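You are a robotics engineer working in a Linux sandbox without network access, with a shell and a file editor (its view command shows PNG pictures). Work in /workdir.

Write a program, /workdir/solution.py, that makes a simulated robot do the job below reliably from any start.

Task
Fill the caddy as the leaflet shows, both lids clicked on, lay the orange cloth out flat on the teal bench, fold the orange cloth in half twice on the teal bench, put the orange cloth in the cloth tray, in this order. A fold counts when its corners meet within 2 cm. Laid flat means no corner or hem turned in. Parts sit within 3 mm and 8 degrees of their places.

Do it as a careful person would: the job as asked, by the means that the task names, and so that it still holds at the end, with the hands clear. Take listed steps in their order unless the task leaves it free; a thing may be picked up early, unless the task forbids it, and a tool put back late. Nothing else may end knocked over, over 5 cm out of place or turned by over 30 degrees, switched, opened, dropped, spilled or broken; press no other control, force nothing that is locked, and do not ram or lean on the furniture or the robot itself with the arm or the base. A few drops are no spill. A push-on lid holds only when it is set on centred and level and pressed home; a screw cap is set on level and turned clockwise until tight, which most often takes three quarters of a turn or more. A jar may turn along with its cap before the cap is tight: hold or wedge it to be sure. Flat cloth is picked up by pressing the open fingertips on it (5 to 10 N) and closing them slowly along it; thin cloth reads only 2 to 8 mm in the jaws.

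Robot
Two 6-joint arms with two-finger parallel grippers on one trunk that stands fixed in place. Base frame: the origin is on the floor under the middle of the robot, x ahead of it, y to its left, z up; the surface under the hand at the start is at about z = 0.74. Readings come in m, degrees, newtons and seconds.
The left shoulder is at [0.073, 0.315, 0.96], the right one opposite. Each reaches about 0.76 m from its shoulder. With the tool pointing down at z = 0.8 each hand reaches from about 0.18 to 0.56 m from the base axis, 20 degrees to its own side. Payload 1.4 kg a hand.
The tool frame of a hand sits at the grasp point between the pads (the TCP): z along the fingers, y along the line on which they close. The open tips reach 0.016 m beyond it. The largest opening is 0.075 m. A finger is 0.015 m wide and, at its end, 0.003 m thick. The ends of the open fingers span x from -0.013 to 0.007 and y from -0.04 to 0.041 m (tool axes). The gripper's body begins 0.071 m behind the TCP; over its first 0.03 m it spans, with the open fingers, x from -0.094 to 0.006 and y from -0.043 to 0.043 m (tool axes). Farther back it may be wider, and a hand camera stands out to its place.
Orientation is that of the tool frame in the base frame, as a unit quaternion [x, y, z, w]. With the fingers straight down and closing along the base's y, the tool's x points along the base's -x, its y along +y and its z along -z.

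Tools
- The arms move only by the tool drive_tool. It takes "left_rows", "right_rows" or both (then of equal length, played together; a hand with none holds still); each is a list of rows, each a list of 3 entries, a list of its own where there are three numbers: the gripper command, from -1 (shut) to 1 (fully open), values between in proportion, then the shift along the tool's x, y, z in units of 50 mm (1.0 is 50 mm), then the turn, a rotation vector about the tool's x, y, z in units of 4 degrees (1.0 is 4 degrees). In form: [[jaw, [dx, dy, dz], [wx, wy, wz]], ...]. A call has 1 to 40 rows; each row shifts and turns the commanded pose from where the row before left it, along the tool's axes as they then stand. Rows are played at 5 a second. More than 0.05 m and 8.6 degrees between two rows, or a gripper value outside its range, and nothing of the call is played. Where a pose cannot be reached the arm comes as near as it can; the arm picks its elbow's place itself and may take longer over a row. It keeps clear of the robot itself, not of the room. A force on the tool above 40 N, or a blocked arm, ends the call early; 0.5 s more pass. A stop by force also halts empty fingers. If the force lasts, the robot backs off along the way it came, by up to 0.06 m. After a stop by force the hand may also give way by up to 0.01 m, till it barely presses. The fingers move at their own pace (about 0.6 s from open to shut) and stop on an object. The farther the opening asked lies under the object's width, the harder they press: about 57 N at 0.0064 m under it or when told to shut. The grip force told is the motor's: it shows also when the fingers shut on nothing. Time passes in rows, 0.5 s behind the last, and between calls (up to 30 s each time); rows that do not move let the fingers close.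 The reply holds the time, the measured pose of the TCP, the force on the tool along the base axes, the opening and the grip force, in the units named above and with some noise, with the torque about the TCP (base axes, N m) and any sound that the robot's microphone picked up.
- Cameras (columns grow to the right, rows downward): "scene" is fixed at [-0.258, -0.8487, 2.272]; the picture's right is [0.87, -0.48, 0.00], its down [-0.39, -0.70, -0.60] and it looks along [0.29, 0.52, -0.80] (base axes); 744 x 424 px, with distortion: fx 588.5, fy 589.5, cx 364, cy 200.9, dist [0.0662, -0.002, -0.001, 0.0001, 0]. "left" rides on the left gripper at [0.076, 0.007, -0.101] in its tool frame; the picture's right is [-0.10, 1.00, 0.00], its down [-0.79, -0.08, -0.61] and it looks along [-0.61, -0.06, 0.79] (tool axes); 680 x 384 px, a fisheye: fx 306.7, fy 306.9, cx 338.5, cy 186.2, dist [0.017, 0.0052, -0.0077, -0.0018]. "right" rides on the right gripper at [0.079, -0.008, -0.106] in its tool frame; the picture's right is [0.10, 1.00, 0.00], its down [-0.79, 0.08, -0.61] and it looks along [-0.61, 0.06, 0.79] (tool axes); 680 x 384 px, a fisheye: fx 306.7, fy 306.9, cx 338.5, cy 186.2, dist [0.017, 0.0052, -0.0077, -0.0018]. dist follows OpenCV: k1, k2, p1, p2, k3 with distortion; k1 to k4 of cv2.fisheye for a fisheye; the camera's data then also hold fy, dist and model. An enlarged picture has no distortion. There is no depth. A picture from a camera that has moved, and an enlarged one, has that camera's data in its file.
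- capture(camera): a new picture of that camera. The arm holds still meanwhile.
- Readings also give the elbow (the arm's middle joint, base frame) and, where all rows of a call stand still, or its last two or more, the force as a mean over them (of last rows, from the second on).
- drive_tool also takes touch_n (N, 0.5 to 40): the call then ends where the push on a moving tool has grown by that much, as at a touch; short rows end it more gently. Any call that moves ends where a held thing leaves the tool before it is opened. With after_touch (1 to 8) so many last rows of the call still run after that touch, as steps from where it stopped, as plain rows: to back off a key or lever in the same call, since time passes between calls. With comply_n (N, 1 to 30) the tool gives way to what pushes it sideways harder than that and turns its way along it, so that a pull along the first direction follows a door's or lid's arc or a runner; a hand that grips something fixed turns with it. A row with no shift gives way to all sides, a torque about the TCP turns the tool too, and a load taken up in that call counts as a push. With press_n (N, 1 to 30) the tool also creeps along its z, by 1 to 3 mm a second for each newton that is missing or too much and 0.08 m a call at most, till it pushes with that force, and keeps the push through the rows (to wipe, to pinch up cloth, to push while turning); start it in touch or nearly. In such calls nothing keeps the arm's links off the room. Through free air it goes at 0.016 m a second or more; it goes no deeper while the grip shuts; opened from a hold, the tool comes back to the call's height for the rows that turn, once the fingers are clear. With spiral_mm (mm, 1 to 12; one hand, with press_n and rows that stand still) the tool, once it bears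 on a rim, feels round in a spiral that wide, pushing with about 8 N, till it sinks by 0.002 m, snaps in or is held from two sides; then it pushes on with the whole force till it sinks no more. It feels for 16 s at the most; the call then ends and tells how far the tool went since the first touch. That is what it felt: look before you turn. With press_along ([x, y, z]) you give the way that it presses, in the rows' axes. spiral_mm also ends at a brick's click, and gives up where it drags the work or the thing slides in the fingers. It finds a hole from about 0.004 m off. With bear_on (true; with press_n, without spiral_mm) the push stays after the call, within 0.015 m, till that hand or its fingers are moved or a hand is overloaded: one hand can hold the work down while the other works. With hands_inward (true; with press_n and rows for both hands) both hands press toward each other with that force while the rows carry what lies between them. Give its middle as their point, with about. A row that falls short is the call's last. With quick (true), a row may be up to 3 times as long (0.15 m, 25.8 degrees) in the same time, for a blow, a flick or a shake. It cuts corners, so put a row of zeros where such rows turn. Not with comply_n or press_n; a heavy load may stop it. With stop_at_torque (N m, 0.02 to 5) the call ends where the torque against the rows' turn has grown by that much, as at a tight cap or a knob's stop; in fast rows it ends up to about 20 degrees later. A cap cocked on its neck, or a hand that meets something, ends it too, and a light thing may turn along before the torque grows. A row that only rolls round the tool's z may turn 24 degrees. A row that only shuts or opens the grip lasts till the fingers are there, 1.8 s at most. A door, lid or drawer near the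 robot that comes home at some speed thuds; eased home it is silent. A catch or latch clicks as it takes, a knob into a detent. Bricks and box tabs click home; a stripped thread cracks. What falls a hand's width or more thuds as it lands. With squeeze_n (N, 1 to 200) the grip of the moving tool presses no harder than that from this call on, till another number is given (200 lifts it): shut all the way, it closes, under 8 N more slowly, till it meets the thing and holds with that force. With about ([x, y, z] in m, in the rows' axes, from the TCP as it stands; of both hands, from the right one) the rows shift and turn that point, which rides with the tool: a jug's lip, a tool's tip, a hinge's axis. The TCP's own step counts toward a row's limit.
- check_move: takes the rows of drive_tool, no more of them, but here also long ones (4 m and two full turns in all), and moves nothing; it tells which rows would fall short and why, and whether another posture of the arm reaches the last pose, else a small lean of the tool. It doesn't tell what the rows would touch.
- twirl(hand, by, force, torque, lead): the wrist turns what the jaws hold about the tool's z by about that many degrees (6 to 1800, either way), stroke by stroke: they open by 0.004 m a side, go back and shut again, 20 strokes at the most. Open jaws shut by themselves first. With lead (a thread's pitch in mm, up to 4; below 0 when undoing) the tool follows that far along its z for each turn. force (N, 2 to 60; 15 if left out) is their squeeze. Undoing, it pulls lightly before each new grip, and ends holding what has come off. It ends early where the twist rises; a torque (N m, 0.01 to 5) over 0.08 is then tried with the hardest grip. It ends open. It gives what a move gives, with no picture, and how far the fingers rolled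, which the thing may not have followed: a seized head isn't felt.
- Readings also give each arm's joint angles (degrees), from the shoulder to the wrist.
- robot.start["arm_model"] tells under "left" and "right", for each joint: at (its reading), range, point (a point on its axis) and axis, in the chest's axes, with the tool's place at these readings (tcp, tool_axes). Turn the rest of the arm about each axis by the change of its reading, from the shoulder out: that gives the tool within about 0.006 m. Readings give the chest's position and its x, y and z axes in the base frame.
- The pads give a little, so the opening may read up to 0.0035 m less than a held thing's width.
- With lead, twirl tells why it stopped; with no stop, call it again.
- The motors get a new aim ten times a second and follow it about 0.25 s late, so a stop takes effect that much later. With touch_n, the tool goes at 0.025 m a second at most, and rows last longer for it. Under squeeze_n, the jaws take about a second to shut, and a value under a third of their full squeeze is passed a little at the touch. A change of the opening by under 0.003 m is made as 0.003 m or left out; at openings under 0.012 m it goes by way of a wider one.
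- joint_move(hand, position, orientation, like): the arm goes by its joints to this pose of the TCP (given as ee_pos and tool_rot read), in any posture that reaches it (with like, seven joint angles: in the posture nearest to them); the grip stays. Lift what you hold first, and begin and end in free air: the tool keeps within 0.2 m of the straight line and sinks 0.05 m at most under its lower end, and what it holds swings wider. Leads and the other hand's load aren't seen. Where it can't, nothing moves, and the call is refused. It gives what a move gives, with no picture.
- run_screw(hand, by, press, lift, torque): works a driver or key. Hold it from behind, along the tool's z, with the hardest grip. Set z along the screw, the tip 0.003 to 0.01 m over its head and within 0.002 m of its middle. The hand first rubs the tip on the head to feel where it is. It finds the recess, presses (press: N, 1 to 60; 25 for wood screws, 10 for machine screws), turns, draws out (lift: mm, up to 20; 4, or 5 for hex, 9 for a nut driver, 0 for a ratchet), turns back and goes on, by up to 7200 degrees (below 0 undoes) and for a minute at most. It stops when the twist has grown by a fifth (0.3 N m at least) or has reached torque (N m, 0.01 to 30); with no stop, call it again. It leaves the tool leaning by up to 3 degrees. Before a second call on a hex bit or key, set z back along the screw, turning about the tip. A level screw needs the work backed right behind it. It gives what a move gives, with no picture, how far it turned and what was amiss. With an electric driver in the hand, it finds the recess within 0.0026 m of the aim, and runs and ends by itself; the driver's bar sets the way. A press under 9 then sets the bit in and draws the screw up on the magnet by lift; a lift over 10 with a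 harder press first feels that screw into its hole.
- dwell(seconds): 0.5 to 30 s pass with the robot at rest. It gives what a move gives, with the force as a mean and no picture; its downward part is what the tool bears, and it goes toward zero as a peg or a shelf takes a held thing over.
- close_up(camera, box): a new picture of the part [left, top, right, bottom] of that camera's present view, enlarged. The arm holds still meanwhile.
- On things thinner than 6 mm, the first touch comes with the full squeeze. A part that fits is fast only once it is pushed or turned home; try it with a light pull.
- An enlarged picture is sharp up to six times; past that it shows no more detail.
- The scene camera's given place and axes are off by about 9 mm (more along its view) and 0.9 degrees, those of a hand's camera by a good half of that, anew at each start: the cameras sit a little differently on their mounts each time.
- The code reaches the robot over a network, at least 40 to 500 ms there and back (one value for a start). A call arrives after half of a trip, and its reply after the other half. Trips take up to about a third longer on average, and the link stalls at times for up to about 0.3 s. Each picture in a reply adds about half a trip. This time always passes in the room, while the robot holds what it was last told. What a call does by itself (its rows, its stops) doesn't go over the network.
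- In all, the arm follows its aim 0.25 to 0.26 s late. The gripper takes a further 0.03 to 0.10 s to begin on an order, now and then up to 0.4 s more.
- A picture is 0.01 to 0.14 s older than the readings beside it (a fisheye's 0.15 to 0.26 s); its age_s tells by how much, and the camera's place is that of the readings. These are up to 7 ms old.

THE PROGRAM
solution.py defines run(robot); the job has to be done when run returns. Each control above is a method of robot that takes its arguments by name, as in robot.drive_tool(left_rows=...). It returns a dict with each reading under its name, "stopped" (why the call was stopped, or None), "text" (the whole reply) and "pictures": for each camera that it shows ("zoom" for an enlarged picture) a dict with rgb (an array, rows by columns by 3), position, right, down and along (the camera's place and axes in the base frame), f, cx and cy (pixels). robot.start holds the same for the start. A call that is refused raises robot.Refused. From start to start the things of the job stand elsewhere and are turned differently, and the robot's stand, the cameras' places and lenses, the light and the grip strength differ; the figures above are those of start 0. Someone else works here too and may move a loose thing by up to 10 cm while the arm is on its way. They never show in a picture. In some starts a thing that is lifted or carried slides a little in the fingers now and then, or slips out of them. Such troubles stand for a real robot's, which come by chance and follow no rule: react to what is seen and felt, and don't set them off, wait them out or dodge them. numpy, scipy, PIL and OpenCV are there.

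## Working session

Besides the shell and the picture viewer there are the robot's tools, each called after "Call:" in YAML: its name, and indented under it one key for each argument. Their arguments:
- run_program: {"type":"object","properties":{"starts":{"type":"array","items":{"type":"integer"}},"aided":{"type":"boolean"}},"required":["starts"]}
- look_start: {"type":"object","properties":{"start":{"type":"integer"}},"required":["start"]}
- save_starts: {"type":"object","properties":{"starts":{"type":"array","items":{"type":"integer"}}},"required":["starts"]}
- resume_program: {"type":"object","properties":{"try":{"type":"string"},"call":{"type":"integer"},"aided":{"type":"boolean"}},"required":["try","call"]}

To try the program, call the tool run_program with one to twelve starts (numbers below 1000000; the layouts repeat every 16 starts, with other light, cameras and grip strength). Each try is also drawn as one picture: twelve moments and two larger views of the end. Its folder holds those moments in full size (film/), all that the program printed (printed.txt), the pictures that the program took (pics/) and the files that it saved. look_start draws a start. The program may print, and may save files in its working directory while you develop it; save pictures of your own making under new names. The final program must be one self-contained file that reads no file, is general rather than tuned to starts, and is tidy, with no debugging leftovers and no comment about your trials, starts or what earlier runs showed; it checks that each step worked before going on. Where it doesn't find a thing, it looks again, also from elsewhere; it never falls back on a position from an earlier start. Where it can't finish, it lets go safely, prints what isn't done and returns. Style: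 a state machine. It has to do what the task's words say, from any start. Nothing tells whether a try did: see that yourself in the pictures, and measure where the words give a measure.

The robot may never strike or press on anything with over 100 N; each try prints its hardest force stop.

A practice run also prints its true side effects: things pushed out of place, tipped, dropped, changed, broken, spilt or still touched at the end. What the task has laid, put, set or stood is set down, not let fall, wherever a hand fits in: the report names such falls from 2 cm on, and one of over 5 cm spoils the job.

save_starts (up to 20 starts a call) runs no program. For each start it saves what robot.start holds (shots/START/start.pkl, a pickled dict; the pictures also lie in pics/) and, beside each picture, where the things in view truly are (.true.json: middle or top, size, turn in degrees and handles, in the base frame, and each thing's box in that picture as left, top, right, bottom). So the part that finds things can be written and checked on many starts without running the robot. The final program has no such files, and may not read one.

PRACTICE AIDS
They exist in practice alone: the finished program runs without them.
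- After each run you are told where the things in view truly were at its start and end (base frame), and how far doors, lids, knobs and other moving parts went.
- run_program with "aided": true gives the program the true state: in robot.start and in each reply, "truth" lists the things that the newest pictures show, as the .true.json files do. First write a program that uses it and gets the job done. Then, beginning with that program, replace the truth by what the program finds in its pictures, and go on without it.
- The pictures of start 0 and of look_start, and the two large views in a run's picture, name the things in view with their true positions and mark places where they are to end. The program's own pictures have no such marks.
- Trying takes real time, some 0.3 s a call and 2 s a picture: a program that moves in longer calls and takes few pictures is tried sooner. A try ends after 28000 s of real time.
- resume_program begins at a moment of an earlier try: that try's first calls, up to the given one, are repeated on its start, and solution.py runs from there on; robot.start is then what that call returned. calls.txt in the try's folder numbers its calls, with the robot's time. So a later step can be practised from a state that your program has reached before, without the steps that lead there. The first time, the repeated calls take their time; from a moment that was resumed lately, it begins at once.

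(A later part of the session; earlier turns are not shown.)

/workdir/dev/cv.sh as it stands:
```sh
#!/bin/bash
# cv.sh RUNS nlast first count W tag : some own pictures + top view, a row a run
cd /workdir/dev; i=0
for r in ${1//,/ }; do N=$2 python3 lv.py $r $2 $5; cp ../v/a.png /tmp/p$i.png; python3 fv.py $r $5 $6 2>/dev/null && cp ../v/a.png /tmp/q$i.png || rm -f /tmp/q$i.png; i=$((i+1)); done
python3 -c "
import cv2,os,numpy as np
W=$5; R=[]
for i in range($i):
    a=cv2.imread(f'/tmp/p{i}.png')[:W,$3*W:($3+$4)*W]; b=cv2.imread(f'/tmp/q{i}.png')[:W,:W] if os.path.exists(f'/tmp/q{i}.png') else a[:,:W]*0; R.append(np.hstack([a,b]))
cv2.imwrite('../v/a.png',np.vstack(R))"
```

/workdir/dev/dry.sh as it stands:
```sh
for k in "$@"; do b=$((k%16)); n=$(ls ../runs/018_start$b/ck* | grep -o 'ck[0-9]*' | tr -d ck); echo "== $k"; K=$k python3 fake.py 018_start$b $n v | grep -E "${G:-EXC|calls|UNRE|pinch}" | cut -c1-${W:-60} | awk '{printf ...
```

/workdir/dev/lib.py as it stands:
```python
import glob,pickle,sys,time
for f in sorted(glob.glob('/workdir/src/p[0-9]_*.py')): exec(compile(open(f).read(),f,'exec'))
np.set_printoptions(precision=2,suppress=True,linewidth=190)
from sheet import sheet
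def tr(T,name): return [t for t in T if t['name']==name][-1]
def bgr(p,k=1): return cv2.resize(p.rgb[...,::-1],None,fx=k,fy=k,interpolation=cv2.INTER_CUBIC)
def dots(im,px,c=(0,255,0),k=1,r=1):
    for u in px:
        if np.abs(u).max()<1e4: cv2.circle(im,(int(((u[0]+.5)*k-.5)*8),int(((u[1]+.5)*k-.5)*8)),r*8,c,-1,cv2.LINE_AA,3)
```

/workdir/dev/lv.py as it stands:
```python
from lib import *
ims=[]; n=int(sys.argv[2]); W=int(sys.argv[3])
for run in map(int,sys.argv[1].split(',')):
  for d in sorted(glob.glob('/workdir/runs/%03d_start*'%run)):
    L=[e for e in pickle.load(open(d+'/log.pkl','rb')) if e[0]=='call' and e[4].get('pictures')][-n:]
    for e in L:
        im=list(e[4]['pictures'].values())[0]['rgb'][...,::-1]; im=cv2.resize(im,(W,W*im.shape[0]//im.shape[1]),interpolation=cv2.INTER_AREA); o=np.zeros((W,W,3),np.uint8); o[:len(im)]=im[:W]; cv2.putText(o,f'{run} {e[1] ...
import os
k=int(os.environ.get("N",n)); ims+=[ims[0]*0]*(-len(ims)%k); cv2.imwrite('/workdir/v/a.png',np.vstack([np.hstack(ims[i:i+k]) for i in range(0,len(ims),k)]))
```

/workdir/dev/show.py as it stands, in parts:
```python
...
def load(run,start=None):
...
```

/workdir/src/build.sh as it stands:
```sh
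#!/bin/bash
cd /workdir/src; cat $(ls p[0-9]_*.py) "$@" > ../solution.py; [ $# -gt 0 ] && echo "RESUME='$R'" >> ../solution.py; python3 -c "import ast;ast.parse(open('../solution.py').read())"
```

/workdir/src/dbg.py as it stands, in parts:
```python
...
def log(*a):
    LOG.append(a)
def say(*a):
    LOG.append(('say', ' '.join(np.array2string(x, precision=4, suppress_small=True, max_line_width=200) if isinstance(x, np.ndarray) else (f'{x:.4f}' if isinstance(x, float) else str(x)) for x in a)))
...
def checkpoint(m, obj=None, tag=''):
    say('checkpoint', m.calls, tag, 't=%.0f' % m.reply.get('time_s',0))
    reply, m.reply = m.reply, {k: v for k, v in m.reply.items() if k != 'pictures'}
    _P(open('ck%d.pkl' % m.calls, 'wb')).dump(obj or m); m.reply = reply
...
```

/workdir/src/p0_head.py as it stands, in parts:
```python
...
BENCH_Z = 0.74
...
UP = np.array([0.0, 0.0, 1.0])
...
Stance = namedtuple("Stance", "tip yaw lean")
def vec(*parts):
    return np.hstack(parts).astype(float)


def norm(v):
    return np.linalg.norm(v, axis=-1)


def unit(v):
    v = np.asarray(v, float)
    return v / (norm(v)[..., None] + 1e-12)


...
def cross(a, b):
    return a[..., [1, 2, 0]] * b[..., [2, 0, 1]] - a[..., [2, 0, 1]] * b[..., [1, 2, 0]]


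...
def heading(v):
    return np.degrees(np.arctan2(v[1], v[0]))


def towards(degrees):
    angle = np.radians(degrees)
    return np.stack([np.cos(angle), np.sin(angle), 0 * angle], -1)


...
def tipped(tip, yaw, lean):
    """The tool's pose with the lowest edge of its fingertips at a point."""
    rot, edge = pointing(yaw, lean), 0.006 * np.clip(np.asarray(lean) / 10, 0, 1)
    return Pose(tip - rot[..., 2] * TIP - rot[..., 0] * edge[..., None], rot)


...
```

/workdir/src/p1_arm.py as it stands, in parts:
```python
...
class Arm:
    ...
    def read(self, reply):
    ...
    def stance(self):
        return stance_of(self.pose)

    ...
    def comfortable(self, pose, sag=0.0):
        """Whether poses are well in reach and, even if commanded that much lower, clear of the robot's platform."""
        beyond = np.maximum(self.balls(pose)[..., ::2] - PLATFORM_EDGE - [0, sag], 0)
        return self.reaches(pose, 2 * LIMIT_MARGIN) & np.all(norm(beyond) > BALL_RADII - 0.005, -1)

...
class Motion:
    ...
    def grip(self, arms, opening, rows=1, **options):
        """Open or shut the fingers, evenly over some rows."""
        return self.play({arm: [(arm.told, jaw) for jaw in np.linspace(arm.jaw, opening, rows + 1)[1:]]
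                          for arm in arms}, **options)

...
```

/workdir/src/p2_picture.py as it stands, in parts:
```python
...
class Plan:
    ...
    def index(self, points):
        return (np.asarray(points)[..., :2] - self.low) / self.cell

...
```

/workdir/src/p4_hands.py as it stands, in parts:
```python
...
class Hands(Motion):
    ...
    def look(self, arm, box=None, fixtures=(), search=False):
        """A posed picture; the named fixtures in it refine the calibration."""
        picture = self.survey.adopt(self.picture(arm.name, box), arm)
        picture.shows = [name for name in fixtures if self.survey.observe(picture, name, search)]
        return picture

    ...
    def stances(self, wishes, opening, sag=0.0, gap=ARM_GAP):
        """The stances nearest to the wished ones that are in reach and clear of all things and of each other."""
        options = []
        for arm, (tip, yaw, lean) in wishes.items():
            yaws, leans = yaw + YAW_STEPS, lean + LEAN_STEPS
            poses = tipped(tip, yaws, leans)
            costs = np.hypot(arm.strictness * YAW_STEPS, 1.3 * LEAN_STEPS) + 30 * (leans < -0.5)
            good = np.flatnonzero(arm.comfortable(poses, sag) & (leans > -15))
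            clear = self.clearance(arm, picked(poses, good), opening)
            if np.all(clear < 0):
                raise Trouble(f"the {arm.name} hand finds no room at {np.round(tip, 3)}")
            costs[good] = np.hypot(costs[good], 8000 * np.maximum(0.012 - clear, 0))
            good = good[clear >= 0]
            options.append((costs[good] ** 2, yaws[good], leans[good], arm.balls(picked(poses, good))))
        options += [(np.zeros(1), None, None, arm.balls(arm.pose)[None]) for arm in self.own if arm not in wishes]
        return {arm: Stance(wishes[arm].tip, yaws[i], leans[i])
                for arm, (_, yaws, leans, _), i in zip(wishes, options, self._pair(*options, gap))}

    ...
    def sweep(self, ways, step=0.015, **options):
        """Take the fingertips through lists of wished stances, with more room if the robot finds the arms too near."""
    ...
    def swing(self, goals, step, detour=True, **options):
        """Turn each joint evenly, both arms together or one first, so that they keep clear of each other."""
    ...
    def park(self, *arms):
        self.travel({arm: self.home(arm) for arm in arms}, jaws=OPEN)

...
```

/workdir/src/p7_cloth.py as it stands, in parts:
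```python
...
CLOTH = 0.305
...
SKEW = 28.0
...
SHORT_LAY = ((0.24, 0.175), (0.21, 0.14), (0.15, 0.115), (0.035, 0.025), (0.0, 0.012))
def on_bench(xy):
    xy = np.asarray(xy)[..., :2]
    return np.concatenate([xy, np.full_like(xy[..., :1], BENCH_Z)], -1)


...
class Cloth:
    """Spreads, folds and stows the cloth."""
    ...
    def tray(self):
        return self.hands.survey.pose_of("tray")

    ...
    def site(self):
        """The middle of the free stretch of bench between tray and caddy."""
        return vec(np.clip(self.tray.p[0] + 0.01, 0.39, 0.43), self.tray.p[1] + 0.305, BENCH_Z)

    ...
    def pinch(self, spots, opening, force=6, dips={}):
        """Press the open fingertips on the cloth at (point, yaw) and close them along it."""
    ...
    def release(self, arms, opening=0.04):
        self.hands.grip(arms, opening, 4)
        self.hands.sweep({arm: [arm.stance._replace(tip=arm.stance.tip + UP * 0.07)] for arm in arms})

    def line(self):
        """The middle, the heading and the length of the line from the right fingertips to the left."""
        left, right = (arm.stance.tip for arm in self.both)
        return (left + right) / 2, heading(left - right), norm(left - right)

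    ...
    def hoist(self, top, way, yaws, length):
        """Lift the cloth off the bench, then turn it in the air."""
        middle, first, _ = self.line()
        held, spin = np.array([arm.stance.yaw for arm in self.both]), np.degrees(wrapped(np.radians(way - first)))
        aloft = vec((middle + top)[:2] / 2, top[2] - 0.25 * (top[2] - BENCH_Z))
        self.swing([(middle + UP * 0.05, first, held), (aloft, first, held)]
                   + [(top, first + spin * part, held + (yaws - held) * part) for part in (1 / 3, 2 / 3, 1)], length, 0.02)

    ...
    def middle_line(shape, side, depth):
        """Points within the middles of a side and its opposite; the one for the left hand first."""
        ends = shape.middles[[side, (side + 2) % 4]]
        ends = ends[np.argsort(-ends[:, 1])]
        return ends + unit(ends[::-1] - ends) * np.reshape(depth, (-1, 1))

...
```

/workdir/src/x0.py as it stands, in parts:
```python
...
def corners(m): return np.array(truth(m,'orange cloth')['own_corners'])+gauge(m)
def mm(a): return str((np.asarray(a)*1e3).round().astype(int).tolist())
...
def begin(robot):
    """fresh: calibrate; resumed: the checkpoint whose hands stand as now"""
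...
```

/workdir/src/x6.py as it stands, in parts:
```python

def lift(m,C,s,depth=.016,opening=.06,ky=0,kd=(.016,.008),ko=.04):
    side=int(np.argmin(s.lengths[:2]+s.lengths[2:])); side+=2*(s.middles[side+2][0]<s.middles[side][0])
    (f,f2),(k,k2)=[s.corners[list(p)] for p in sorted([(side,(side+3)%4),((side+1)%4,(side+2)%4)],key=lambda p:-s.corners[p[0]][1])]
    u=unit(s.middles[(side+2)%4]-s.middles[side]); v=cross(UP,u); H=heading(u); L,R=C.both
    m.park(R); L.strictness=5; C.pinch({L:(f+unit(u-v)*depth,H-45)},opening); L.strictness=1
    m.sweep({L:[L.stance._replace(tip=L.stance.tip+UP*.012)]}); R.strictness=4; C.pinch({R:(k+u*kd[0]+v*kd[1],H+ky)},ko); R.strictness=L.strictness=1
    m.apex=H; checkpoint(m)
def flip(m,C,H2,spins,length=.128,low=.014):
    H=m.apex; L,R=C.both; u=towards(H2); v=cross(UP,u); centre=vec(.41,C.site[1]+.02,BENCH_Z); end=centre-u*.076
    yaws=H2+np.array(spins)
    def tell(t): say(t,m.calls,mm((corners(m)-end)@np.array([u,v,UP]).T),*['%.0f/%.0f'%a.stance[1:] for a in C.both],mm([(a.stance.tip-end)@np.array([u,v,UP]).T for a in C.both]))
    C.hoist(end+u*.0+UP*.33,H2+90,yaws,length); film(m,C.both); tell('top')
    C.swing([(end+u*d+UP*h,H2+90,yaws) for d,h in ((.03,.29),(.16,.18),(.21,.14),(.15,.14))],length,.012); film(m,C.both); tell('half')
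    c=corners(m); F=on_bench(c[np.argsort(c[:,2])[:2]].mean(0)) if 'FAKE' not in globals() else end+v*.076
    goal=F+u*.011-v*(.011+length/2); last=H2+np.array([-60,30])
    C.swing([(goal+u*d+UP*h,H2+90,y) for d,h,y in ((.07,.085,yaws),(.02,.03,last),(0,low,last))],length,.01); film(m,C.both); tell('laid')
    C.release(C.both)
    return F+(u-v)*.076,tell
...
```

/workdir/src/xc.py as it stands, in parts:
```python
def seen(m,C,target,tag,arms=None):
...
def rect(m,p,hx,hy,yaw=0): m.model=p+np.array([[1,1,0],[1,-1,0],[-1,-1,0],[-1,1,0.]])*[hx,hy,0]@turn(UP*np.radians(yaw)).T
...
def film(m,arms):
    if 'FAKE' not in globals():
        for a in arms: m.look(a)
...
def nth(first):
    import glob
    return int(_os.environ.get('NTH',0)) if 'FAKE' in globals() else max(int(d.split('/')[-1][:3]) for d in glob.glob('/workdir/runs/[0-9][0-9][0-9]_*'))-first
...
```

```bash
cd /workdir; cat runs/052_start20/say.txt | cut -c1-250; ls runs/052_start20 runs/052_start20/film; grep -a pinch runs/045_start20/say.txt runs/05[01]_start20/say.txt
```

```text
(0, (-70, 60))
  pinch 118 l -20/-20/0 w2.2 [0, -1, -1]
  pinch 128 r 25/30/13 w0.0 [0, 4, -1]
EXC Trouble('the cloth is not in the fingers') [('work', 1447), ('lift', 1430), ('_p', 1395), ('pinch', 1227), ('check_hold', 1232)]
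runs/052_start20:
calls.txt
film
film.png
log.pkl
pics
printed.txt
say.txt
solution.py

runs/052_start20/film:
00_255s.png
01_255s.png
02_271s.png
03_271s.png
04_271s.png
05_271s.png
06_286s.png
07_286s.png
08_286s.png
09_286s.png
10_294s.png
11_294s.png
runs/045_start20/say.txt:  pinch 118 l -20/-20/0 w3.4 [0, -1, -1]
runs/045_start20/say.txt:  pinch 128 r 25/31/12 w1.8 [-5, 8, -1]
runs/050_start20/say.txt:  pinch 118 l -20/-20/0 w3.0 [0, -1, -1]
runs/050_start20/say.txt:  pinch 126 r 25/31/12 w1.8 [-5, 6, -2]
runs/051_start20/say.txt:  pinch 120 l -20/-20/-0 w2.9 [-2, -1, -1]
runs/051_start20/say.txt:  pinch 130 r 25/31/13 w2.6 [0, 3, -1]
```

```bash
cd /workdir/src; sed -i 's/kd=(.016,.008),ko=.04/kd=(.022,.010),ko=.045/; s/nth(52)/nth(53)/' x6.py; R=042_start20/ck110 ./build.sh dbg.py x0.py xc.py x6.py; echo ok
```

```text
ok
```

Call:
resume_program:
  try: "042_start20"
  call: 110

```text
start 20: the program ran to its end; ended at 355 s after 36 calls; force stops 0; side effects: none; picture: runs/053_start20/film.png
truly, at the start (base frame, m): blue pump dispenser middle [0.353, 0.221, 0.777], turned -99.0 degrees; white swab tube middle [0.337, 0.405, 0.779], turned -62.0 degrees; yellow cleaner dropper middle [0.336, 0.497, 0.785], turned -129.0 degrees; red dust blower middle [0.235, 0.38, 0.79], turned -4.0 degrees; steel dispenser lid middle [0.251, 0.295, 0.747], turned -146.0 degrees; green tube lid middle [0.488, 0.452, 0.747], turned 153.0 degrees; orange cloth middle [0.409, -0.073, 0.757], its own corners [[0.433, -0.067, 0.741], [0.447, -0.13, 0.74], [0.293, -0.056, 0.741], [0.367, 0.072, 0.742]], 31% lying open; teal bench top [0.49, 0.05, 0.74], turned -90.0 degrees; cloth tray top [0.385, -0.35, 0.744], turned -90.0 degrees; cleaning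 caddy middle [0.485, 0.31, 0.753], turned -90.0 degrees; leaflet middle [0.649, 0.372, 0.873], turned -93.0 degrees; cloth tray middle [0.385, -0.35, 0.752], turned -90.0 degrees
truly, at the end (base frame, m): blue pump dispenser middle [0.353, 0.221, 0.777], turned -99.0 degrees; white swab tube middle [0.337, 0.405, 0.779], turned -62.0 degrees; yellow cleaner dropper middle [0.336, 0.497, 0.785], turned -129.0 degrees; red dust blower middle [0.235, 0.38, 0.79], turned -4.0 degrees; steel dispenser lid middle [0.251, 0.295, 0.747], turned -146.0 degrees; green tube lid middle [0.488, 0.452, 0.747], turned 153.0 degrees; orange cloth middle [0.597, -0.046, 0.746], its own corners [[0.479, 0.023, 0.742], [0.463, -0.013, 0.741], [0.602, 0.031, 0.742], [0.598, 0.041, 0.75]], 35% lying open; teal bench top [0.49, 0.05, 0.74], turned -90.0 degrees; cloth tray top [0.385, -0.35, 0.744], turned -90.0 degrees; cleaning caddy middle [0.485, 0.31, 0.753], turned -90.0 degrees; leaflet middle [0.649, 0.372, 0.873], turned -93.0 degrees; cloth tray middle [0.385, -0.35, 0.752], turned -90.0 degrees
```

```bash
cd /workdir; cat runs/053_start20/say.txt | cut -c1-250
```

```text
(0, (-70, 60))
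  pinch 118 l -20/-20/0 w2.8 [0, -1, -1]
  pinch 127 r 25/32/12 w1.8 [-6, 8, -2]
checkpoint 127  t=302
top 130 [[256, 71, 4], [257, 70, 3], [-23, -64, 5], [-26, -55, 8]] -82/28 72/32 [[-1, 62, 327], [2, -61, 331]]
half 133 [[256, 71, 4], [257, 70, 3], [-23, -64, 5], [-26, -55, 8]] -88/29 78/28 [[151, 59, 140], [153, -63, 136]]
laid 137 [[256, 71, 4], [257, 70, 3], [-23, -64, 5], [-26, -55, 8]] -60/32 55/44 [[265, 59, 14], [266, -66, 8]]
  drop 137 l -60/32 w2.5 [599, 33, 754] r 55/44 w1.7 [600, -92, 748]
fold2 146 open 0.5000 top 0.7610 A0.37 len [165, 210, 154, 222] span [123, 133, 118, 133] miss [108, 195, 177, 91] gaps [310, 310]
end 146 [[256, 71, 4], [257, 70, 3], [-23, -64, 5], [-26, -55, 8]] -55/25 40/20 [[200, 167, 212], [178, -125, 232]]
checkpoint 146  t=0
```

```bash
cd /workdir/src; sed -i 's/nth(53)/nth(54)/' x6.py; R=053_start20/ck127 ./build.sh dbg.py x0.py xc.py x6.py; echo ok
```

```text
ok
```

Call:
resume_program:
  try: "053_start20"
  call: 127
  aided: true

```text
start 20: the program ran to its end; ended at 349 s after 19 calls; force stops 0; side effects: none; picture: runs/054_start20/film.png
truly, at the start (base frame, m): blue pump dispenser middle [0.353, 0.221, 0.777], turned -99.0 degrees; white swab tube middle [0.337, 0.405, 0.779], turned -62.0 degrees; yellow cleaner dropper middle [0.336, 0.497, 0.785], turned -129.0 degrees; red dust blower middle [0.235, 0.38, 0.79], turned -4.0 degrees; steel dispenser lid middle [0.251, 0.295, 0.747], turned -146.0 degrees; green tube lid middle [0.488, 0.452, 0.747], turned 153.0 degrees; orange cloth middle [0.409, -0.073, 0.757], its own corners [[0.433, -0.067, 0.741], [0.447, -0.13, 0.74], [0.293, -0.056, 0.741], [0.367, 0.072, 0.742]], 31% lying open; teal bench top [0.49, 0.05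, 0.74], turned -90.0 degrees; cloth tray top [0.385, -0.35, 0.744], turned -90.0 degrees; cleaning caddy middle [0.485, 0.31, 0.753], turned -90.0 degrees; leaflet middle [0.649, 0.372, 0.873], turned -93.0 degrees; cloth tray middle [0.385, -0.35, 0.752], turned -90.0 degrees
truly, at the end (base frame, m): blue pump dispenser middle [0.353, 0.221, 0.777], turned -99.0 degrees; white swab tube middle [0.337, 0.405, 0.779], turned -62.0 degrees; yellow cleaner dropper middle [0.336, 0.497, 0.785], turned -129.0 degrees; red dust blower middle [0.235, 0.38, 0.79], turned -4.0 degrees; steel dispenser lid middle [0.251, 0.295, 0.747], turned -146.0 degrees; orange cloth middle [0.465, -0.067, 0.751], its own corners [[0.41, 0.02, 0.741], [0.39, -0.019, 0.741], [0.418, -0.009, 0.741], [0.412, -0.002, 0.749]], 25% lying open; teal bench top [0.49, 0.05, 0.74], turned -90.0 degrees; cloth tray top [0.385, -0.35, 0.744], turned -90.0 degrees; cloth tray middle [0.385, -0.35, 0.752], turned -90.0 degrees; cleaning caddy middle [0.485, 0.31, 0.753], turned -90.0 degrees
```

```bash
cd /workdir; cat runs/054_start20/say.txt | cut -c1-250; cd dev; N=5 python3 lv.py 54 10 300
```

```text
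(0, (-70, 60))
top 130 [[3, 40, 77], [7, 3, 63], [-2, 62, 332], [-3, 65, 335]] -82/28 72/32 [[-1, 62, 327], [2, -61, 331]]
half 133 [[76, 45, 2], [56, 7, 1], [151, 59, 145], [151, 61, 147]] -88/29 78/28 [[151, 59, 141], [152, -62, 136]]
laid 137 [[76, 45, 2], [56, 6, 1], [77, 15, 17], [76, 17, 19]] -60/32 -6/-0 [[76, 16, 14], [77, -110, 15]]
  drop 137 l -60/32 w2.6 [410, -10, 754] r -6/-0 w1.7 [411, -136, 755]
fold2 146 open 0.2500 top 0.7860 A0.25 len [170, 163, 159, 129] span [94, 112, 104, 102] miss [4, 117, 175, 113] gaps [30, 44]
end 146 [[76, 45, 1], [56, 6, 1], [84, 16, 1], [78, 23, 9]] -55/10 55/10 [[58, 52, 224], [47, -170, 260]]
checkpoint 146  t=0
```

View /workdir/v/a.png

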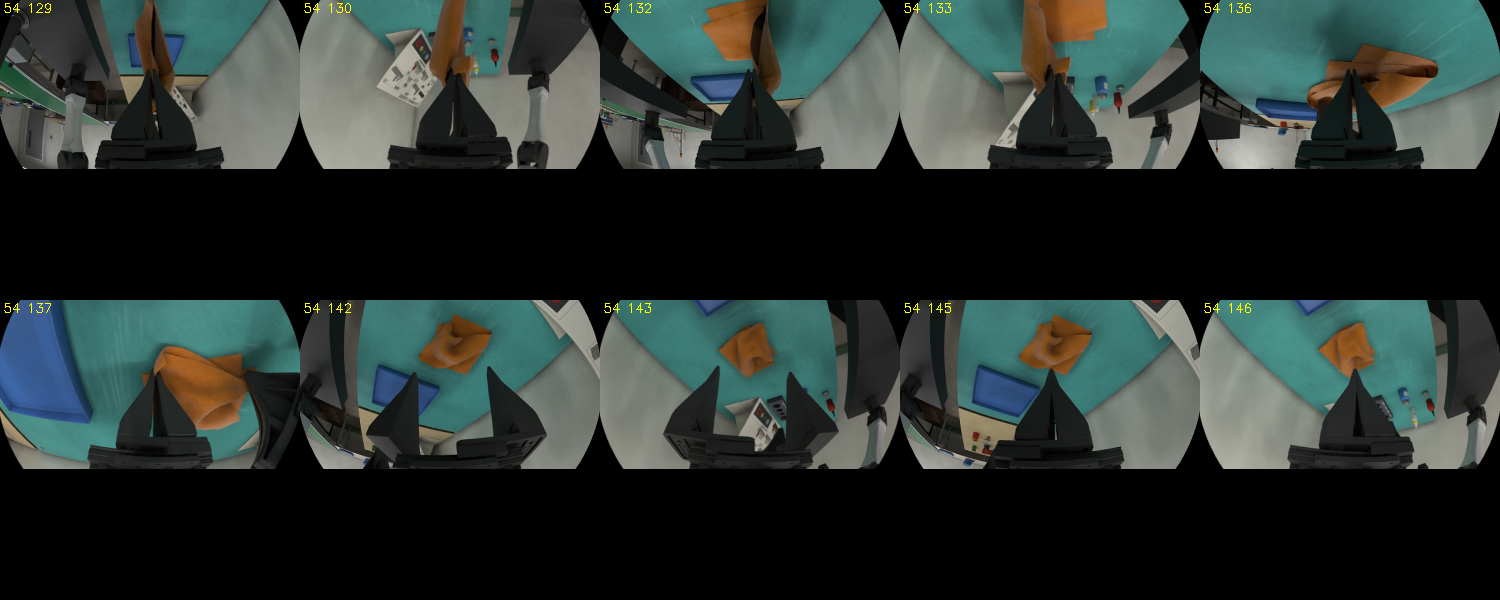

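```bash
cd /workdir/src; cp x6.py x8.py; python3 - <<'EOF'
s=open('x6.py').read()
s=s[:s.index('def flip')]+'''def lay(m,C,mode,short,low=.016,apex=.13,spins=(-100,95)):
    H=m.apex; u=towards(H); v=cross(UP,u); L,R=C.both; R.strictness=L.strictness=2
    starts={a:on_bench(a.stance.tip) for a in C.both}; yaws=dict(zip(C.both,H+np.array(spins))); wide=norm(starts[L]-starts[R])
    m.sweep({a:[Stance(starts[a]+UP*apex*g,a.stance.yaw+(yaws[a]-a.stance.yaw)*g,0) for g in (.3,1)] for a in C.both},.012,rest=1); film(m,C.both)
    c=corners(m); F=on_bench(c[np.argsort(-c@u)[:2]].mean(0)) if 'FAKE' not in globals() else starts[L]+u*.2+v*.01
    def tell(t): say(t,mm((corners(m)-F)@np.array([u,v,UP]).T))
    tell('apex'); say('wide',wide)
    ends={L:F-v*.004-u*short,R:F-v*(.004+wide)-u*short}
    m.sweep({a:[Stance(starts[a]+(ends[a]-starts[a])*f+UP*h,yaws[a],0) for f,h in ((.2,.8*apex),(.6,.04),(1,low))] for a in C.both},.01,rest=1)
    m.look(R); tell('laid')
    if mode=='spin':
        m.grip([R],.04,4); m.sweep({R:[R.stance._replace(tip=R.stance.tip+UP*.07)]}); m.park(R); L.strictness=4
        m.sweep({L:[Stance(F-v*.01-u*.025+UP*.03,H-150,0),Stance(F-v*.01-u*.012+UP*low,H-150,0)]},.01,rest=1); m.look(L); tell('spun'); C.release([L])
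    if mode=='stroke':
        m.grip(C.both,.014,2); m.sweep({a:[a.stance._replace(tip=ends[a]+u*d+UP*h) for d,h in ((.025,.02),(.06,.03),(.075,.05))] for a in C.both},.008,rest=1); m.look(R); tell('stroked'); C.release(C.both)
    R.strictness=L.strictness=1
    return F-(u+v)*.076,tell
VAR=[('stroke',.055),('spin',.04)]
def work(robot):
    m=begin(robot); C=Cloth(m); v=VAR[nth(55)]; say(v)
    if not hasattr(m,'s1'): rect(m,vec(.46,-.07,.74),.15,.075,SKEW); m.s1=seen(m,C,C.site,'fold1')
    if not hasattr(m,'apex'): lift(m,C,m.s1)
    c,tell=lay(m,C,*v); rect(m,c,.075,.075); s=seen(m,C,c,'fold2'); tell('end'); checkpoint(m)
'''
open('x6.py','w').write(s)
EOF
R=053_start20/ck127 ./build.sh dbg.py x0.py xc.py x6.py; cd ../dev; for n in 0 1; do NTH=$n G="EXC|UNR|calls|pinch |drop" W=120 bash dry.sh 4; done
```

```text
== 4
calls 37 t 75 |   pinch 44 l -17/-17/-1 w2.0 [-2, 8, -17] |   pinch 52 r 28/28/-0 w2.0 [-2, -1, -9] |   drop 59 l -66/24 w14.0 [498, 38, 790] r 93/36 w14.0 [561, -82, 790] | 
== 4
calls 41 t 88 |   pinch 44 l -17/-17/-1 w2.0 [-2, 8, -17] |   pinch 52 r 28/28/-0 w2.0 [-2, -1, -9] |   drop 62 l -122/0 w2.0 [473, 18, 756] | 
```

Call:
resume_program:
  try: "053_start20"
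  call: 127
  aided: true

```text
start 20: the program ran to its end; ended at 349 s after 17 calls; force stops 0; side effects: none; picture: runs/055_start20/film.png
truly, at the start (base frame, m): blue pump dispenser middle [0.353, 0.221, 0.777], turned -99.0 degrees; white swab tube middle [0.337, 0.405, 0.779], turned -62.0 degrees; yellow cleaner dropper middle [0.336, 0.497, 0.785], turned -129.0 degrees; red dust blower middle [0.235, 0.38, 0.79], turned -4.0 degrees; steel dispenser lid middle [0.251, 0.295, 0.747], turned -146.0 degrees; green tube lid middle [0.488, 0.452, 0.747], turned 153.0 degrees; orange cloth middle [0.409, -0.073, 0.757], its own corners [[0.433, -0.067, 0.741], [0.447, -0.13, 0.74], [0.293, -0.056, 0.741], [0.367, 0.072, 0.742]], 31% lying open; teal bench top [0.49, 0.05, 0.74], turned -90.0 degrees; cloth tray top [0.385, -0.35, 0.744], turned -90.0 degrees; cleaning caddy middle [0.485, 0.31, 0.753], turned -90.0 degrees; leaflet middle [0.649, 0.372, 0.873], turned -93.0 degrees; cloth tray middle [0.385, -0.35, 0.752], turned -90.0 degrees
truly, at the end (base frame, m): blue pump dispenser middle [0.353, 0.221, 0.777], turned -99.0 degrees; white swab tube middle [0.337, 0.405, 0.779], turned -62.0 degrees; yellow cleaner dropper middle [0.336, 0.497, 0.785], turned -129.0 degrees; red dust blower middle [0.235, 0.38, 0.79], turned -4.0 degrees; steel dispenser lid middle [0.251, 0.295, 0.747], turned -146.0 degrees; orange cloth middle [0.462, -0.087, 0.748], its own corners [[0.477, 0.011, 0.741], [0.486, 0.006, 0.741], [0.424, -0.034, 0.744], [0.448, -0.008, 0.747]], 23% lying open; teal bench top [0.49, 0.05, 0.74], turned -90.0 degrees; cloth tray top [0.385, -0.35, 0.744], turned -90.0 degrees; cloth tray middle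 [0.385, -0.35, 0.752], turned -90.0 degrees; cleaning caddy middle [0.485, 0.31, 0.753], turned -90.0 degrees
```

Call:
resume_program:
  try: "053_start20"
  call: 127
  aided: true

```text
start 20: the program ran to its end; ended at 365 s after 20 calls; force stops 0; side effects: none; picture: runs/056_start20/film.png
truly, at the start (base frame, m): blue pump dispenser middle [0.353, 0.221, 0.777], turned -99.0 degrees; white swab tube middle [0.337, 0.405, 0.779], turned -62.0 degrees; yellow cleaner dropper middle [0.336, 0.497, 0.785], turned -129.0 degrees; red dust blower middle [0.235, 0.38, 0.79], turned -4.0 degrees; steel dispenser lid middle [0.251, 0.295, 0.747], turned -146.0 degrees; green tube lid middle [0.488, 0.452, 0.747], turned 153.0 degrees; orange cloth middle [0.409, -0.073, 0.757], its own corners [[0.433, -0.067, 0.741], [0.447, -0.13, 0.74], [0.293, -0.056, 0.741], [0.367, 0.072, 0.742]], 31% lying open; teal bench top [0.49, 0.05, 0.74], turned -90.0 degrees; cloth tray top [0.385, -0.35, 0.744], turned -90.0 degrees; cleaning caddy middle [0.485, 0.31, 0.753], turned -90.0 degrees; leaflet middle [0.649, 0.372, 0.873], turned -93.0 degrees; cloth tray middle [0.385, -0.35, 0.752], turned -90.0 degrees
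truly, at the end (base frame, m): blue pump dispenser middle [0.353, 0.221, 0.777], turned -99.0 degrees; white swab tube middle [0.337, 0.405, 0.779], turned -62.0 degrees; yellow cleaner dropper middle [0.336, 0.497, 0.785], turned -129.0 degrees; red dust blower middle [0.235, 0.38, 0.79], turned -4.0 degrees; steel dispenser lid middle [0.251, 0.295, 0.747], turned -146.0 degrees; orange cloth middle [0.462, -0.084, 0.749], its own corners [[0.476, 0.01, 0.741], [0.485, 0.006, 0.741], [0.447, -0.003, 0.755], [0.459, 0.004, 0.754]], 22% lying open; teal bench top [0.49, 0.05, 0.74], turned -90.0 degrees; cloth tray top [0.385, -0.35, 0.744], turned -90.0 degrees; cloth tray middle [0.385, -0.35, 0.752], turned -90.0 degrees; cleaning caddy middle [0.485, 0.31, 0.753], turned -90.0 degrees
```

```bash
cd /workdir; cat runs/05[56]_start20/say.txt | cut -c1-250; cd dev; bash cv.sh 55,56 8 0 4 300 fold2
```

```text
('stroke', 0.055)
apex [[-4, 3, 5], [4, -3, 4], [-187, -22, 134], [-186, -19, 137]]
wide 0.1247
laid [[-4, 3, 5], [4, -3, 4], [-57, -6, 20], [-56, -4, 23]]
stroked [[-1, 4, 1], [5, -4, 1], [-68, -14, 4], [-36, -1, 7]]
  drop 135 l -75/27 w14.2 [498, 13, 788] r 96/29 w14.5 [549, -102, 779]
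fold2 144 open 0.2300 top 0.7780 A0.22 len [161, 125, 152, 143] span [103, 97, 104, 97] miss [65, 160, 146, 4] gaps [70, 74]
end [[-1, 4, 1], [5, -4, 1], [-68, -14, 4], [-36, -1, 7]]
checkpoint 144  t=0
('spin', 0.04)
apex [[-4, 3, 5], [4, -3, 4], [-186, -21, 134], [-186, -19, 137]]
wide 0.1247
laid [[-4, 3, 5], [4, -4, 4], [-43, -7, 20], [-43, -4, 23]]
spun [[-4, 3, 4], [4, -4, 4], [-8, -11, 19], [-7, -10, 22]]
  drop 138 l -125/0 w2.6 [476, -8, 756]
fold2 147 open 0.2200 top 0.7840 A0.21 len [159, 122, 146, 131] span [100, 97, 99, 96] miss [96, 184, 142, 3] gaps [35, 41]
end [[-2, 4, 1], [4, -3, 1], [-34, 5, 15], [-20, 6, 14]]
checkpoint 147  t=0
```

View /workdir/v/a.png

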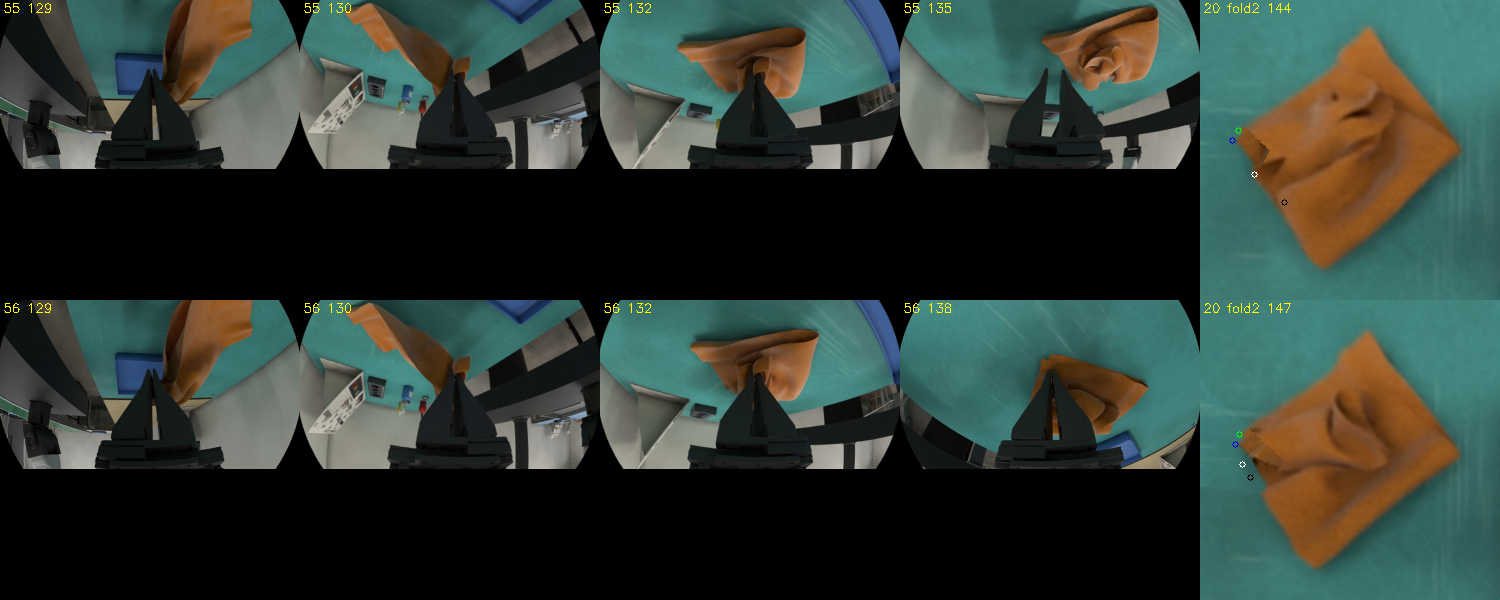

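```bash
cd /workdir/runs; for d in 02[2-9]_* 03*_* 04*_*; do if grep -aq "fold2\|pinch" $d/say.txt 2>/dev/null; then echo "$d: $(head -1 $d/say.txt | cut -c1-70) :: $(grep -a '^fold2' $d/say.txt | sed 's/len.*gaps/gaps/' | cut -c1-70 | tr '\n' ';') $(grep -a EXC $d/say.txt | cut -c1-50)"; fi; done | cut -c1-190 | awk 'NR>12' | tail -60
```

```text
024_start0: checkpoint 30  t=64 ::  EXC Trouble('a move was stopped: None') [('work', 
024_start12: checkpoint 32  t=60 ::  EXC Trouble('a move was stopped: None') [('work', 
024_start15: checkpoint 33  t=62 ::  EXC Trouble('the hands would meet') [('work', 1285
024_start16: checkpoint 42  t=76 ::  EXC Trouble('a move was stopped: None') [('work', 
024_start18: checkpoint 32  t=66 ::  EXC Trouble('a move was stopped: None') [('work', 
024_start2: checkpoint 34  t=66 ::  EXC Trouble('a move was stopped: None') [('work', 
024_start20: checkpoint 30  t=62 :: fold2 131 open 0.3000 top 0.7960 [[352, 57, 741], [438, -49, 741], [43;fold2 gaps [9, 108, 117, 125, 129, 136]; 
024_start24: checkpoint 32  t=70 ::  EXC Trouble('the hands would meet') [('work', 1285
024_start28: checkpoint 32  t=63 ::  EXC Trouble('a move was stopped: None') [('work', 
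024_start31: checkpoint 35  t=64 ::  EXC Trouble('a move was stopped: None') [('work', 
024_start4: checkpoint 30  t=66 ::  
024_start8: checkpoint 36  t=71 ::  EXC Trouble('a move was stopped: None') [('work', 
025_start0: checkpoint 30  t=65 :: fold2 217 open 0.3300 top 0.7680 A0.33 gaps [172, 174]; 
025_start12: checkpoint 32  t=60 ::  EXC Trouble('the cloth is not in the fingers') [('
025_start15: checkpoint 33  t=63 ::  EXC Trouble('the cloth is not in the fingers') [('
025_start16: checkpoint 42  t=77 :: fold2 223 open 0.4000 top 0.7750 A0.40 gaps [208, 228]; 
025_start18: checkpoint 32  t=67 ::  EXC Trouble('the cloth is not in the fingers') [('
025_start2: checkpoint 38  t=75 :: fold2 223 open 0.3600 top 0.7900 A0.36 gaps [176, 200]; 
025_start20: checkpoint 30  t=62 :: fold2 215 open 0.3600 top 0.7730 A0.35 gaps [157, 158]; 
025_start24: checkpoint 32  t=72 :: fold2 132 open 0.2800 top 0.7630 A0.27 gaps [50, 63]; 
025_start28: checkpoint 32  t=64 ::  EXC Trouble('the cloth is not in the fingers') [('
025_start31: checkpoint 31  t=59 :: fold2 217 open 0.3200 top 0.7790 A0.32 gaps [145, 146]; 
025_start4: checkpoint 30  t=66 ::  EXC Trouble('a move was stopped: stopped in row 1 
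025_start8: checkpoint 36  t=72 :: fold2 227 open 0.3400 top 0.7770 A0.33 gaps [176, 242]; 
028_start20: nth 2 /workdir/runs/028_start20 :: fold2 135 open 0.3200 top 0.7750 A0.32 gaps [123, 132]; 
030_start20: {'opening': 0.04, 'depths': (0.0, 0.016), 'flips': (-90, 0), 'dip': 5, ::  EXC Trouble('a move was stopped: stopped in row 5 
031_start20: {'opening': 0.045, 'depths': (0.008, 0.016), 'flips': (-90, 0), 'dip': ::  EXC Trouble('the cloth is not in the fingers') [('
036_start20: (0.018, 0.06, 0.12, (-45, -135), -45, 45) :: fold2 159 open 0.2100 top 0.7820 A0.21 gaps [43, 55]; 
037_start20: (0.018, 0.06, 0.12, (0, None), -45, 45) :: fold2 153 open 0.2300 top 0.7890 A0.22 gaps [58, 72]; 
038_start20: (0.06, 0.008, 0.003, 0.003, 5, 2) ::  EXC Trouble('the cloth is not in the fingers') [('
039_start20: (0.014, 0.055, 0.11, 0, -0.01) ::  EXC Trouble('the cloth is not in the fingers') [('
040_start20: (0.06, 0.008, 0.003, 0.003, 5, 2) :: fold2 150 open 0.2600 top 0.7800 A0.24 gaps [82, 101]; 
041_start20: (0.014, 0.055, 0.11, 0, -0.01) ::  EXC Trouble('the cloth is not in the fingers') [('
042_start20: (0.017, 0.06, 0.11, (-100, 30), 0) :: fold2 146 open 0.2200 top 0.7730 A0.22 gaps [19, 22]; 
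043_start20: (0.017, 0.06, 0.13, (-100, 95), -0.005) ::  EXC Trouble('the cloth is not in the fingers') [('
044_start20: (0.017, 0.06, 0.13, (-100, 95), -0.02, 0.03) ::  EXC Trouble('the cloth is not in the fingers') [('
045_start20: (0.017, 0.06, 0.13, (-100, 95), -0.005) :: fold2 146 open 0.2200 top 0.7720 A0.21 gaps [30, 33]; 
046_start20:   pinch 119 r 118/118/0 w2.2 [0, 1, -3] ::  
047_start20: (0.045, 0.016, 0.02, 0.045, 0.008, 0.118) :: fold2 145 open 0.3300 top 0.7770 A0.32 gaps [211, 228]; 
048_start20: (0.045, 0.016, 0.02, 0.045, 0.005, 0.118) :: fold2 149 open 0.2600 top 0.7770 A0.25 gaps [73, 84]; 
049_start20: (0.035, 0.016, 0.035, 0.05, 0.007, 0.118) :: fold2 150 open 0.3000 top 0.7780 A0.30 gaps [187, 191]; 
```

```bash
cd /workdir; python3 -c "
import pickle
L=pickle.load(open('runs/056_start20/log.pkl','rb'))
for e in L[::-1]:
    if e[0]=='call' and e[4].get('truth'):
        for t in e[4]['truth']:
            if 'cloth' in t['name']: print(t)
        break
"; cd dev; N=4 python3 fv.py 42,45,40,48 350 fold
```

```text
{'name': 'orange cloth', 'centre': [0.462, -0.084, 0.749], 'corners': [[0.476, 0.01, 0.741], [0.366, -0.067, 0.749], [0.465, -0.189, 0.745], [0.566, -0.114, 0.755]], 'top_z': 0.784, 'own_corners': [[0.476, 0.01, 0.741], [0.485, 0.006, 0.741], [0.447, -0.003, 0.755], [0.459, 0.004, 0.754]], 'lies_open': 0.22}
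{'name': 'cloth tray', 'top': [0.385, -0.35, 0.744], 'size': [0.223, 0.223], 'yaw': -90.0}
{'name': 'cloth tray', 'centre': [0.385, -0.35, 0.752], 'size': [0.235, 0.235, 0.025], 'yaw': -90.0, 'tilt': 0, 'foot_top_z': [0.74, 0.765]}
```

View /workdir/v/a.png

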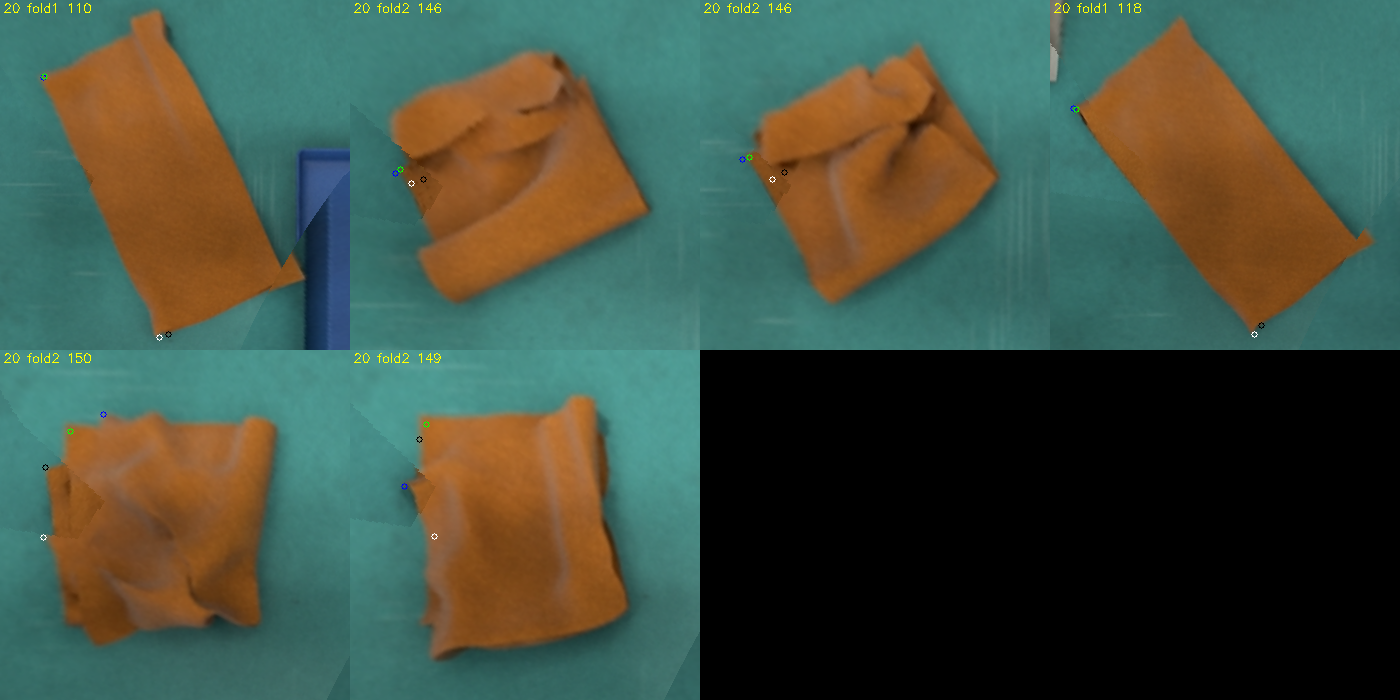

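```bash
cd /workdir/src; python3 - <<'EOF'
s=open('p4_hands.py').read()
s=s.replace("arm.comfortable(poses, sag) & (leans > -15))","arm.comfortable(poses, sag) & (leans > (-40 if arm.laden else -15)))")
s=s.replace("+ 30 * (leans < -0.5)","+ 30 * (leans < -0.5) * (not arm.laden)")
open('p4_hands.py','w').write(s)
s=open('p0_head.py').read()
s=s.replace("0.006 * np.clip(np.asarray(lean) / 10, 0, 1)","0.006 * np.clip(np.asarray(lean) / 10, -1, 1)")
open('p0_head.py','w').write(s)
EOF
cat > x6.py <<'EOF'

def first(m,C,s):
    L,R=C.both; H=SKEW; u=towards(H); v=cross(UP,u)
    centre=vec(0.46,np.clip(0,C.tray.p[1]+0.27,C.tray.p[1]+0.28+0.07*(C.tray.p[0]>0.41)),BENCH_Z)
    ends=C.middle_line(s,1,(.015,.012)); h0=heading(ends[0]-ends[1]); C.pinch({a:(e,h0) for a,e in zip(C.both,ends)},.05)
    crease=centre-v*CLOTH/4; stops=[(crease+v*b+UP*h,H,np.array([H,H])) for b,h in SHORT_LAY]; length=C.line()[2]+.003
    C.hoist(*stops[0],length); C.swing(stops[1:],length,.012); C.release([L]); m.park(L); film(m,[L]); m.centre=centre
    say('fold1',m.calls,mm((corners(m)-R.stance.tip)@np.array([u,v,UP]).T)); checkpoint(m)
def scoop(m,C,depth=.016,opening=.06):
    L,R=C.both; H=SKEW; u=towards(H); v=cross(UP,u); c=corners(m)
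    f=on_bench(c[np.argsort(c@u)[:2]].mean(0)) if 'FAKE' not in globals() else m.centre-u*.15+v*.07
    L.strictness=5; C.pinch({L:(f+unit(u-v)*depth,H-45)},opening); L.strictness=1; film(m,[L]); m.apex=H; checkpoint(m)
def over(m,C,spins,short=.0,low=.014,apex=.13):
    H=m.apex; u=towards(H); v=cross(UP,u); L,R=C.both; R.strictness=L.strictness=2
    starts={a:on_bench(a.stance.tip) for a in C.both}; wide=norm(starts[L]-starts[R]); y0={L:H-45,R:H}; sp=dict(zip(C.both,spins))
    m.sweep({a:[Stance(starts[a]+UP*apex*g,y0[a]+sp[a]*g*.6,0) for g in (.3,1)] for a in C.both},.012,rest=1); film(m,C.both)
    c=corners(m); F=on_bench(c[np.argsort(-c@u)[:2]].mean(0)) if 'FAKE' not in globals() else starts[L]+u*.2+v*.01
    def tell(t): say(t,m.calls,mm((corners(m)-F)@np.array([u,v,UP]).T),*['%.0f/%.0f'%a.stance[1:] for a in C.both])
    tell('apex'); say('wide',wide)
    ends={L:F-v*.008-u*short,R:F-v*(.008+wide)-u*short}
    m.sweep({a:[Stance(starts[a]+(ends[a]-starts[a])*f+UP*h,y0[a]+sp[a]*g,0) for f,h,g in ((.25,.85*apex,.8),(.7,.045,1),(1,low,1))] for a in C.both},.01,rest=1)
    film(m,C.both); tell('laid'); C.release(C.both); R.strictness=L.strictness=1
    return F-(u+v)*.076,tell
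def flip(m,C,H2,spins,low=.014):
    H=m.apex; L,R=C.both; u=towards(H2); v=cross(UP,u); centre=vec(.41,C.site[1]+.02,BENCH_Z); end=centre-u*.076
    yaws=H2+np.array(spins); length=C.line()[2]+.003
    def tell(t): say(t,m.calls,mm((corners(m)-end)@np.array([u,v,UP]).T),*['%.0f/%.0f'%a.stance[1:] for a in C.both],mm(length))
    C.hoist(end+u*.0+UP*.33,H2+90,yaws,length); film(m,C.both); tell('top')
    C.swing([(end+u*d+UP*h,H2+90,yaws) for d,h in ((.03,.29),(.16,.18),(.21,.14),(.15,.14))],length,.012); film(m,C.both); tell('half')
    c=corners(m); F=on_bench(c[np.argsort(c[:,2])[:2]].mean(0)) if 'FAKE' not in globals() else end+v*.076
    goal=F+u*.011-v*(.011+length/2)
    C.swing([(goal+u*d+UP*h,H2+90,yaws) for d,h in ((.07,.085),(.02,.03),(0,low))],length,.01); film(m,C.both); tell('laid')
    C.release(C.both)
    return F+(u-v)*.076,tell
VAR=[(over,(-90,-130),.008),(flip,0,(-45,0))]
def work(robot):
    m=begin(robot); C=Cloth(m); v=VAR[nth(57)]; say(v[1:])
    if not hasattr(m,'centre'): rect(m,C.site,.15,.15); first(m,C,seen(m,C,C.site,'r'))
    if not hasattr(m,'apex'): scoop(m,C)
    c,tell=v[0](m,C,*v[1:]); rect(m,c,.075,.075); s=seen(m,C,c,'fold2'); tell('end'); checkpoint(m)
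EOF
R=024_start20/ck86 ./build.sh dbg.py x0.py xc.py x6.py; cd ../dev; for n in 0 1; do NTH=$n G="EXC|UNR|calls|pinch |drop|apex|^top|half|laid" W=220 bash dry.sh 4 12 | sed 's/\[\[[^A-Za-z]*\]\] \([-0-9]*\/\)/\1/g'; done
```

```text
== 4
calls 39 t 110 |   pinch 43 l 90/84/2 w2.0 [-9, 9, -13] r 90/90/0 w2.0 [-8, 0, -10] |   drop 45 l -14/48 w2.0 [622, -72, 752] |   pinch 56 l -17/-29/21 w2.0 [-9, 15, -18] | apex 58 -71/20 -50/-24 | laid 59 -107/12 -96/-32 |   drop 59 l -107/12 w2.0 [470, 22, 754] r -96/-32 w2.0 [541, -112, 754] | 
== 12
calls 38 t 101 |   pinch 45 l 90/78/2 w2.0 [-10, 10, -18] r 90/90/-1 w2.0 [-12, -3, -11] |   drop 47 l -8/48 w2.0 [623, -53, 752] |   pinch 58 l -17/-29/21 w2.0 [-10, 15, -18] | apex 59 -71/20 -44/-20 | laid 60 -107/12 -96/-32 |   drop 60 l -107/12 w2.0 [469, 41, 754] r -96/-32 w2.0 [540, -94, 754] | 
== 4
calls 39 t 105 |   pinch 43 l 90/84/2 w2.0 [-9, 9, -13] r 90/90/0 w2.0 [-8, 0, -10] |   drop 45 l -14/48 w2.0 [622, -72, 752] |   pinch 56 l -17/-29/21 w2.0 [-9, 15, -18] | top 58 -69/32 6/24 158 | half 59 -63/20 -12/8 158 | laid 60 -51/16 -12/-8 158 |   drop 60 l -51/16 w2.0 [345, 39, 754] r -12/-8 w2.0 [345, -119, 754] | 
== 12
calls 38 t 100 |   pinch 45 l 90/78/2 w2.0 [-10, 10, -18] r 90/90/-1 w2.0 [-12, -3, -11] |   drop 47 l -8/48 w2.0 [623, -53, 752] |   pinch 58 l -17/-29/21 w2.0 [-10, 15, -18] | top 59 -57/32 -0/20 159 | half 60 -51/20 -12/0 159 | laid 61 -51/16 -12/-8 159 |   drop 61 l -51/16 w2.0 [345, -13, 754] r -12/-8 w2.0 [345, -172, 754] | 
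```

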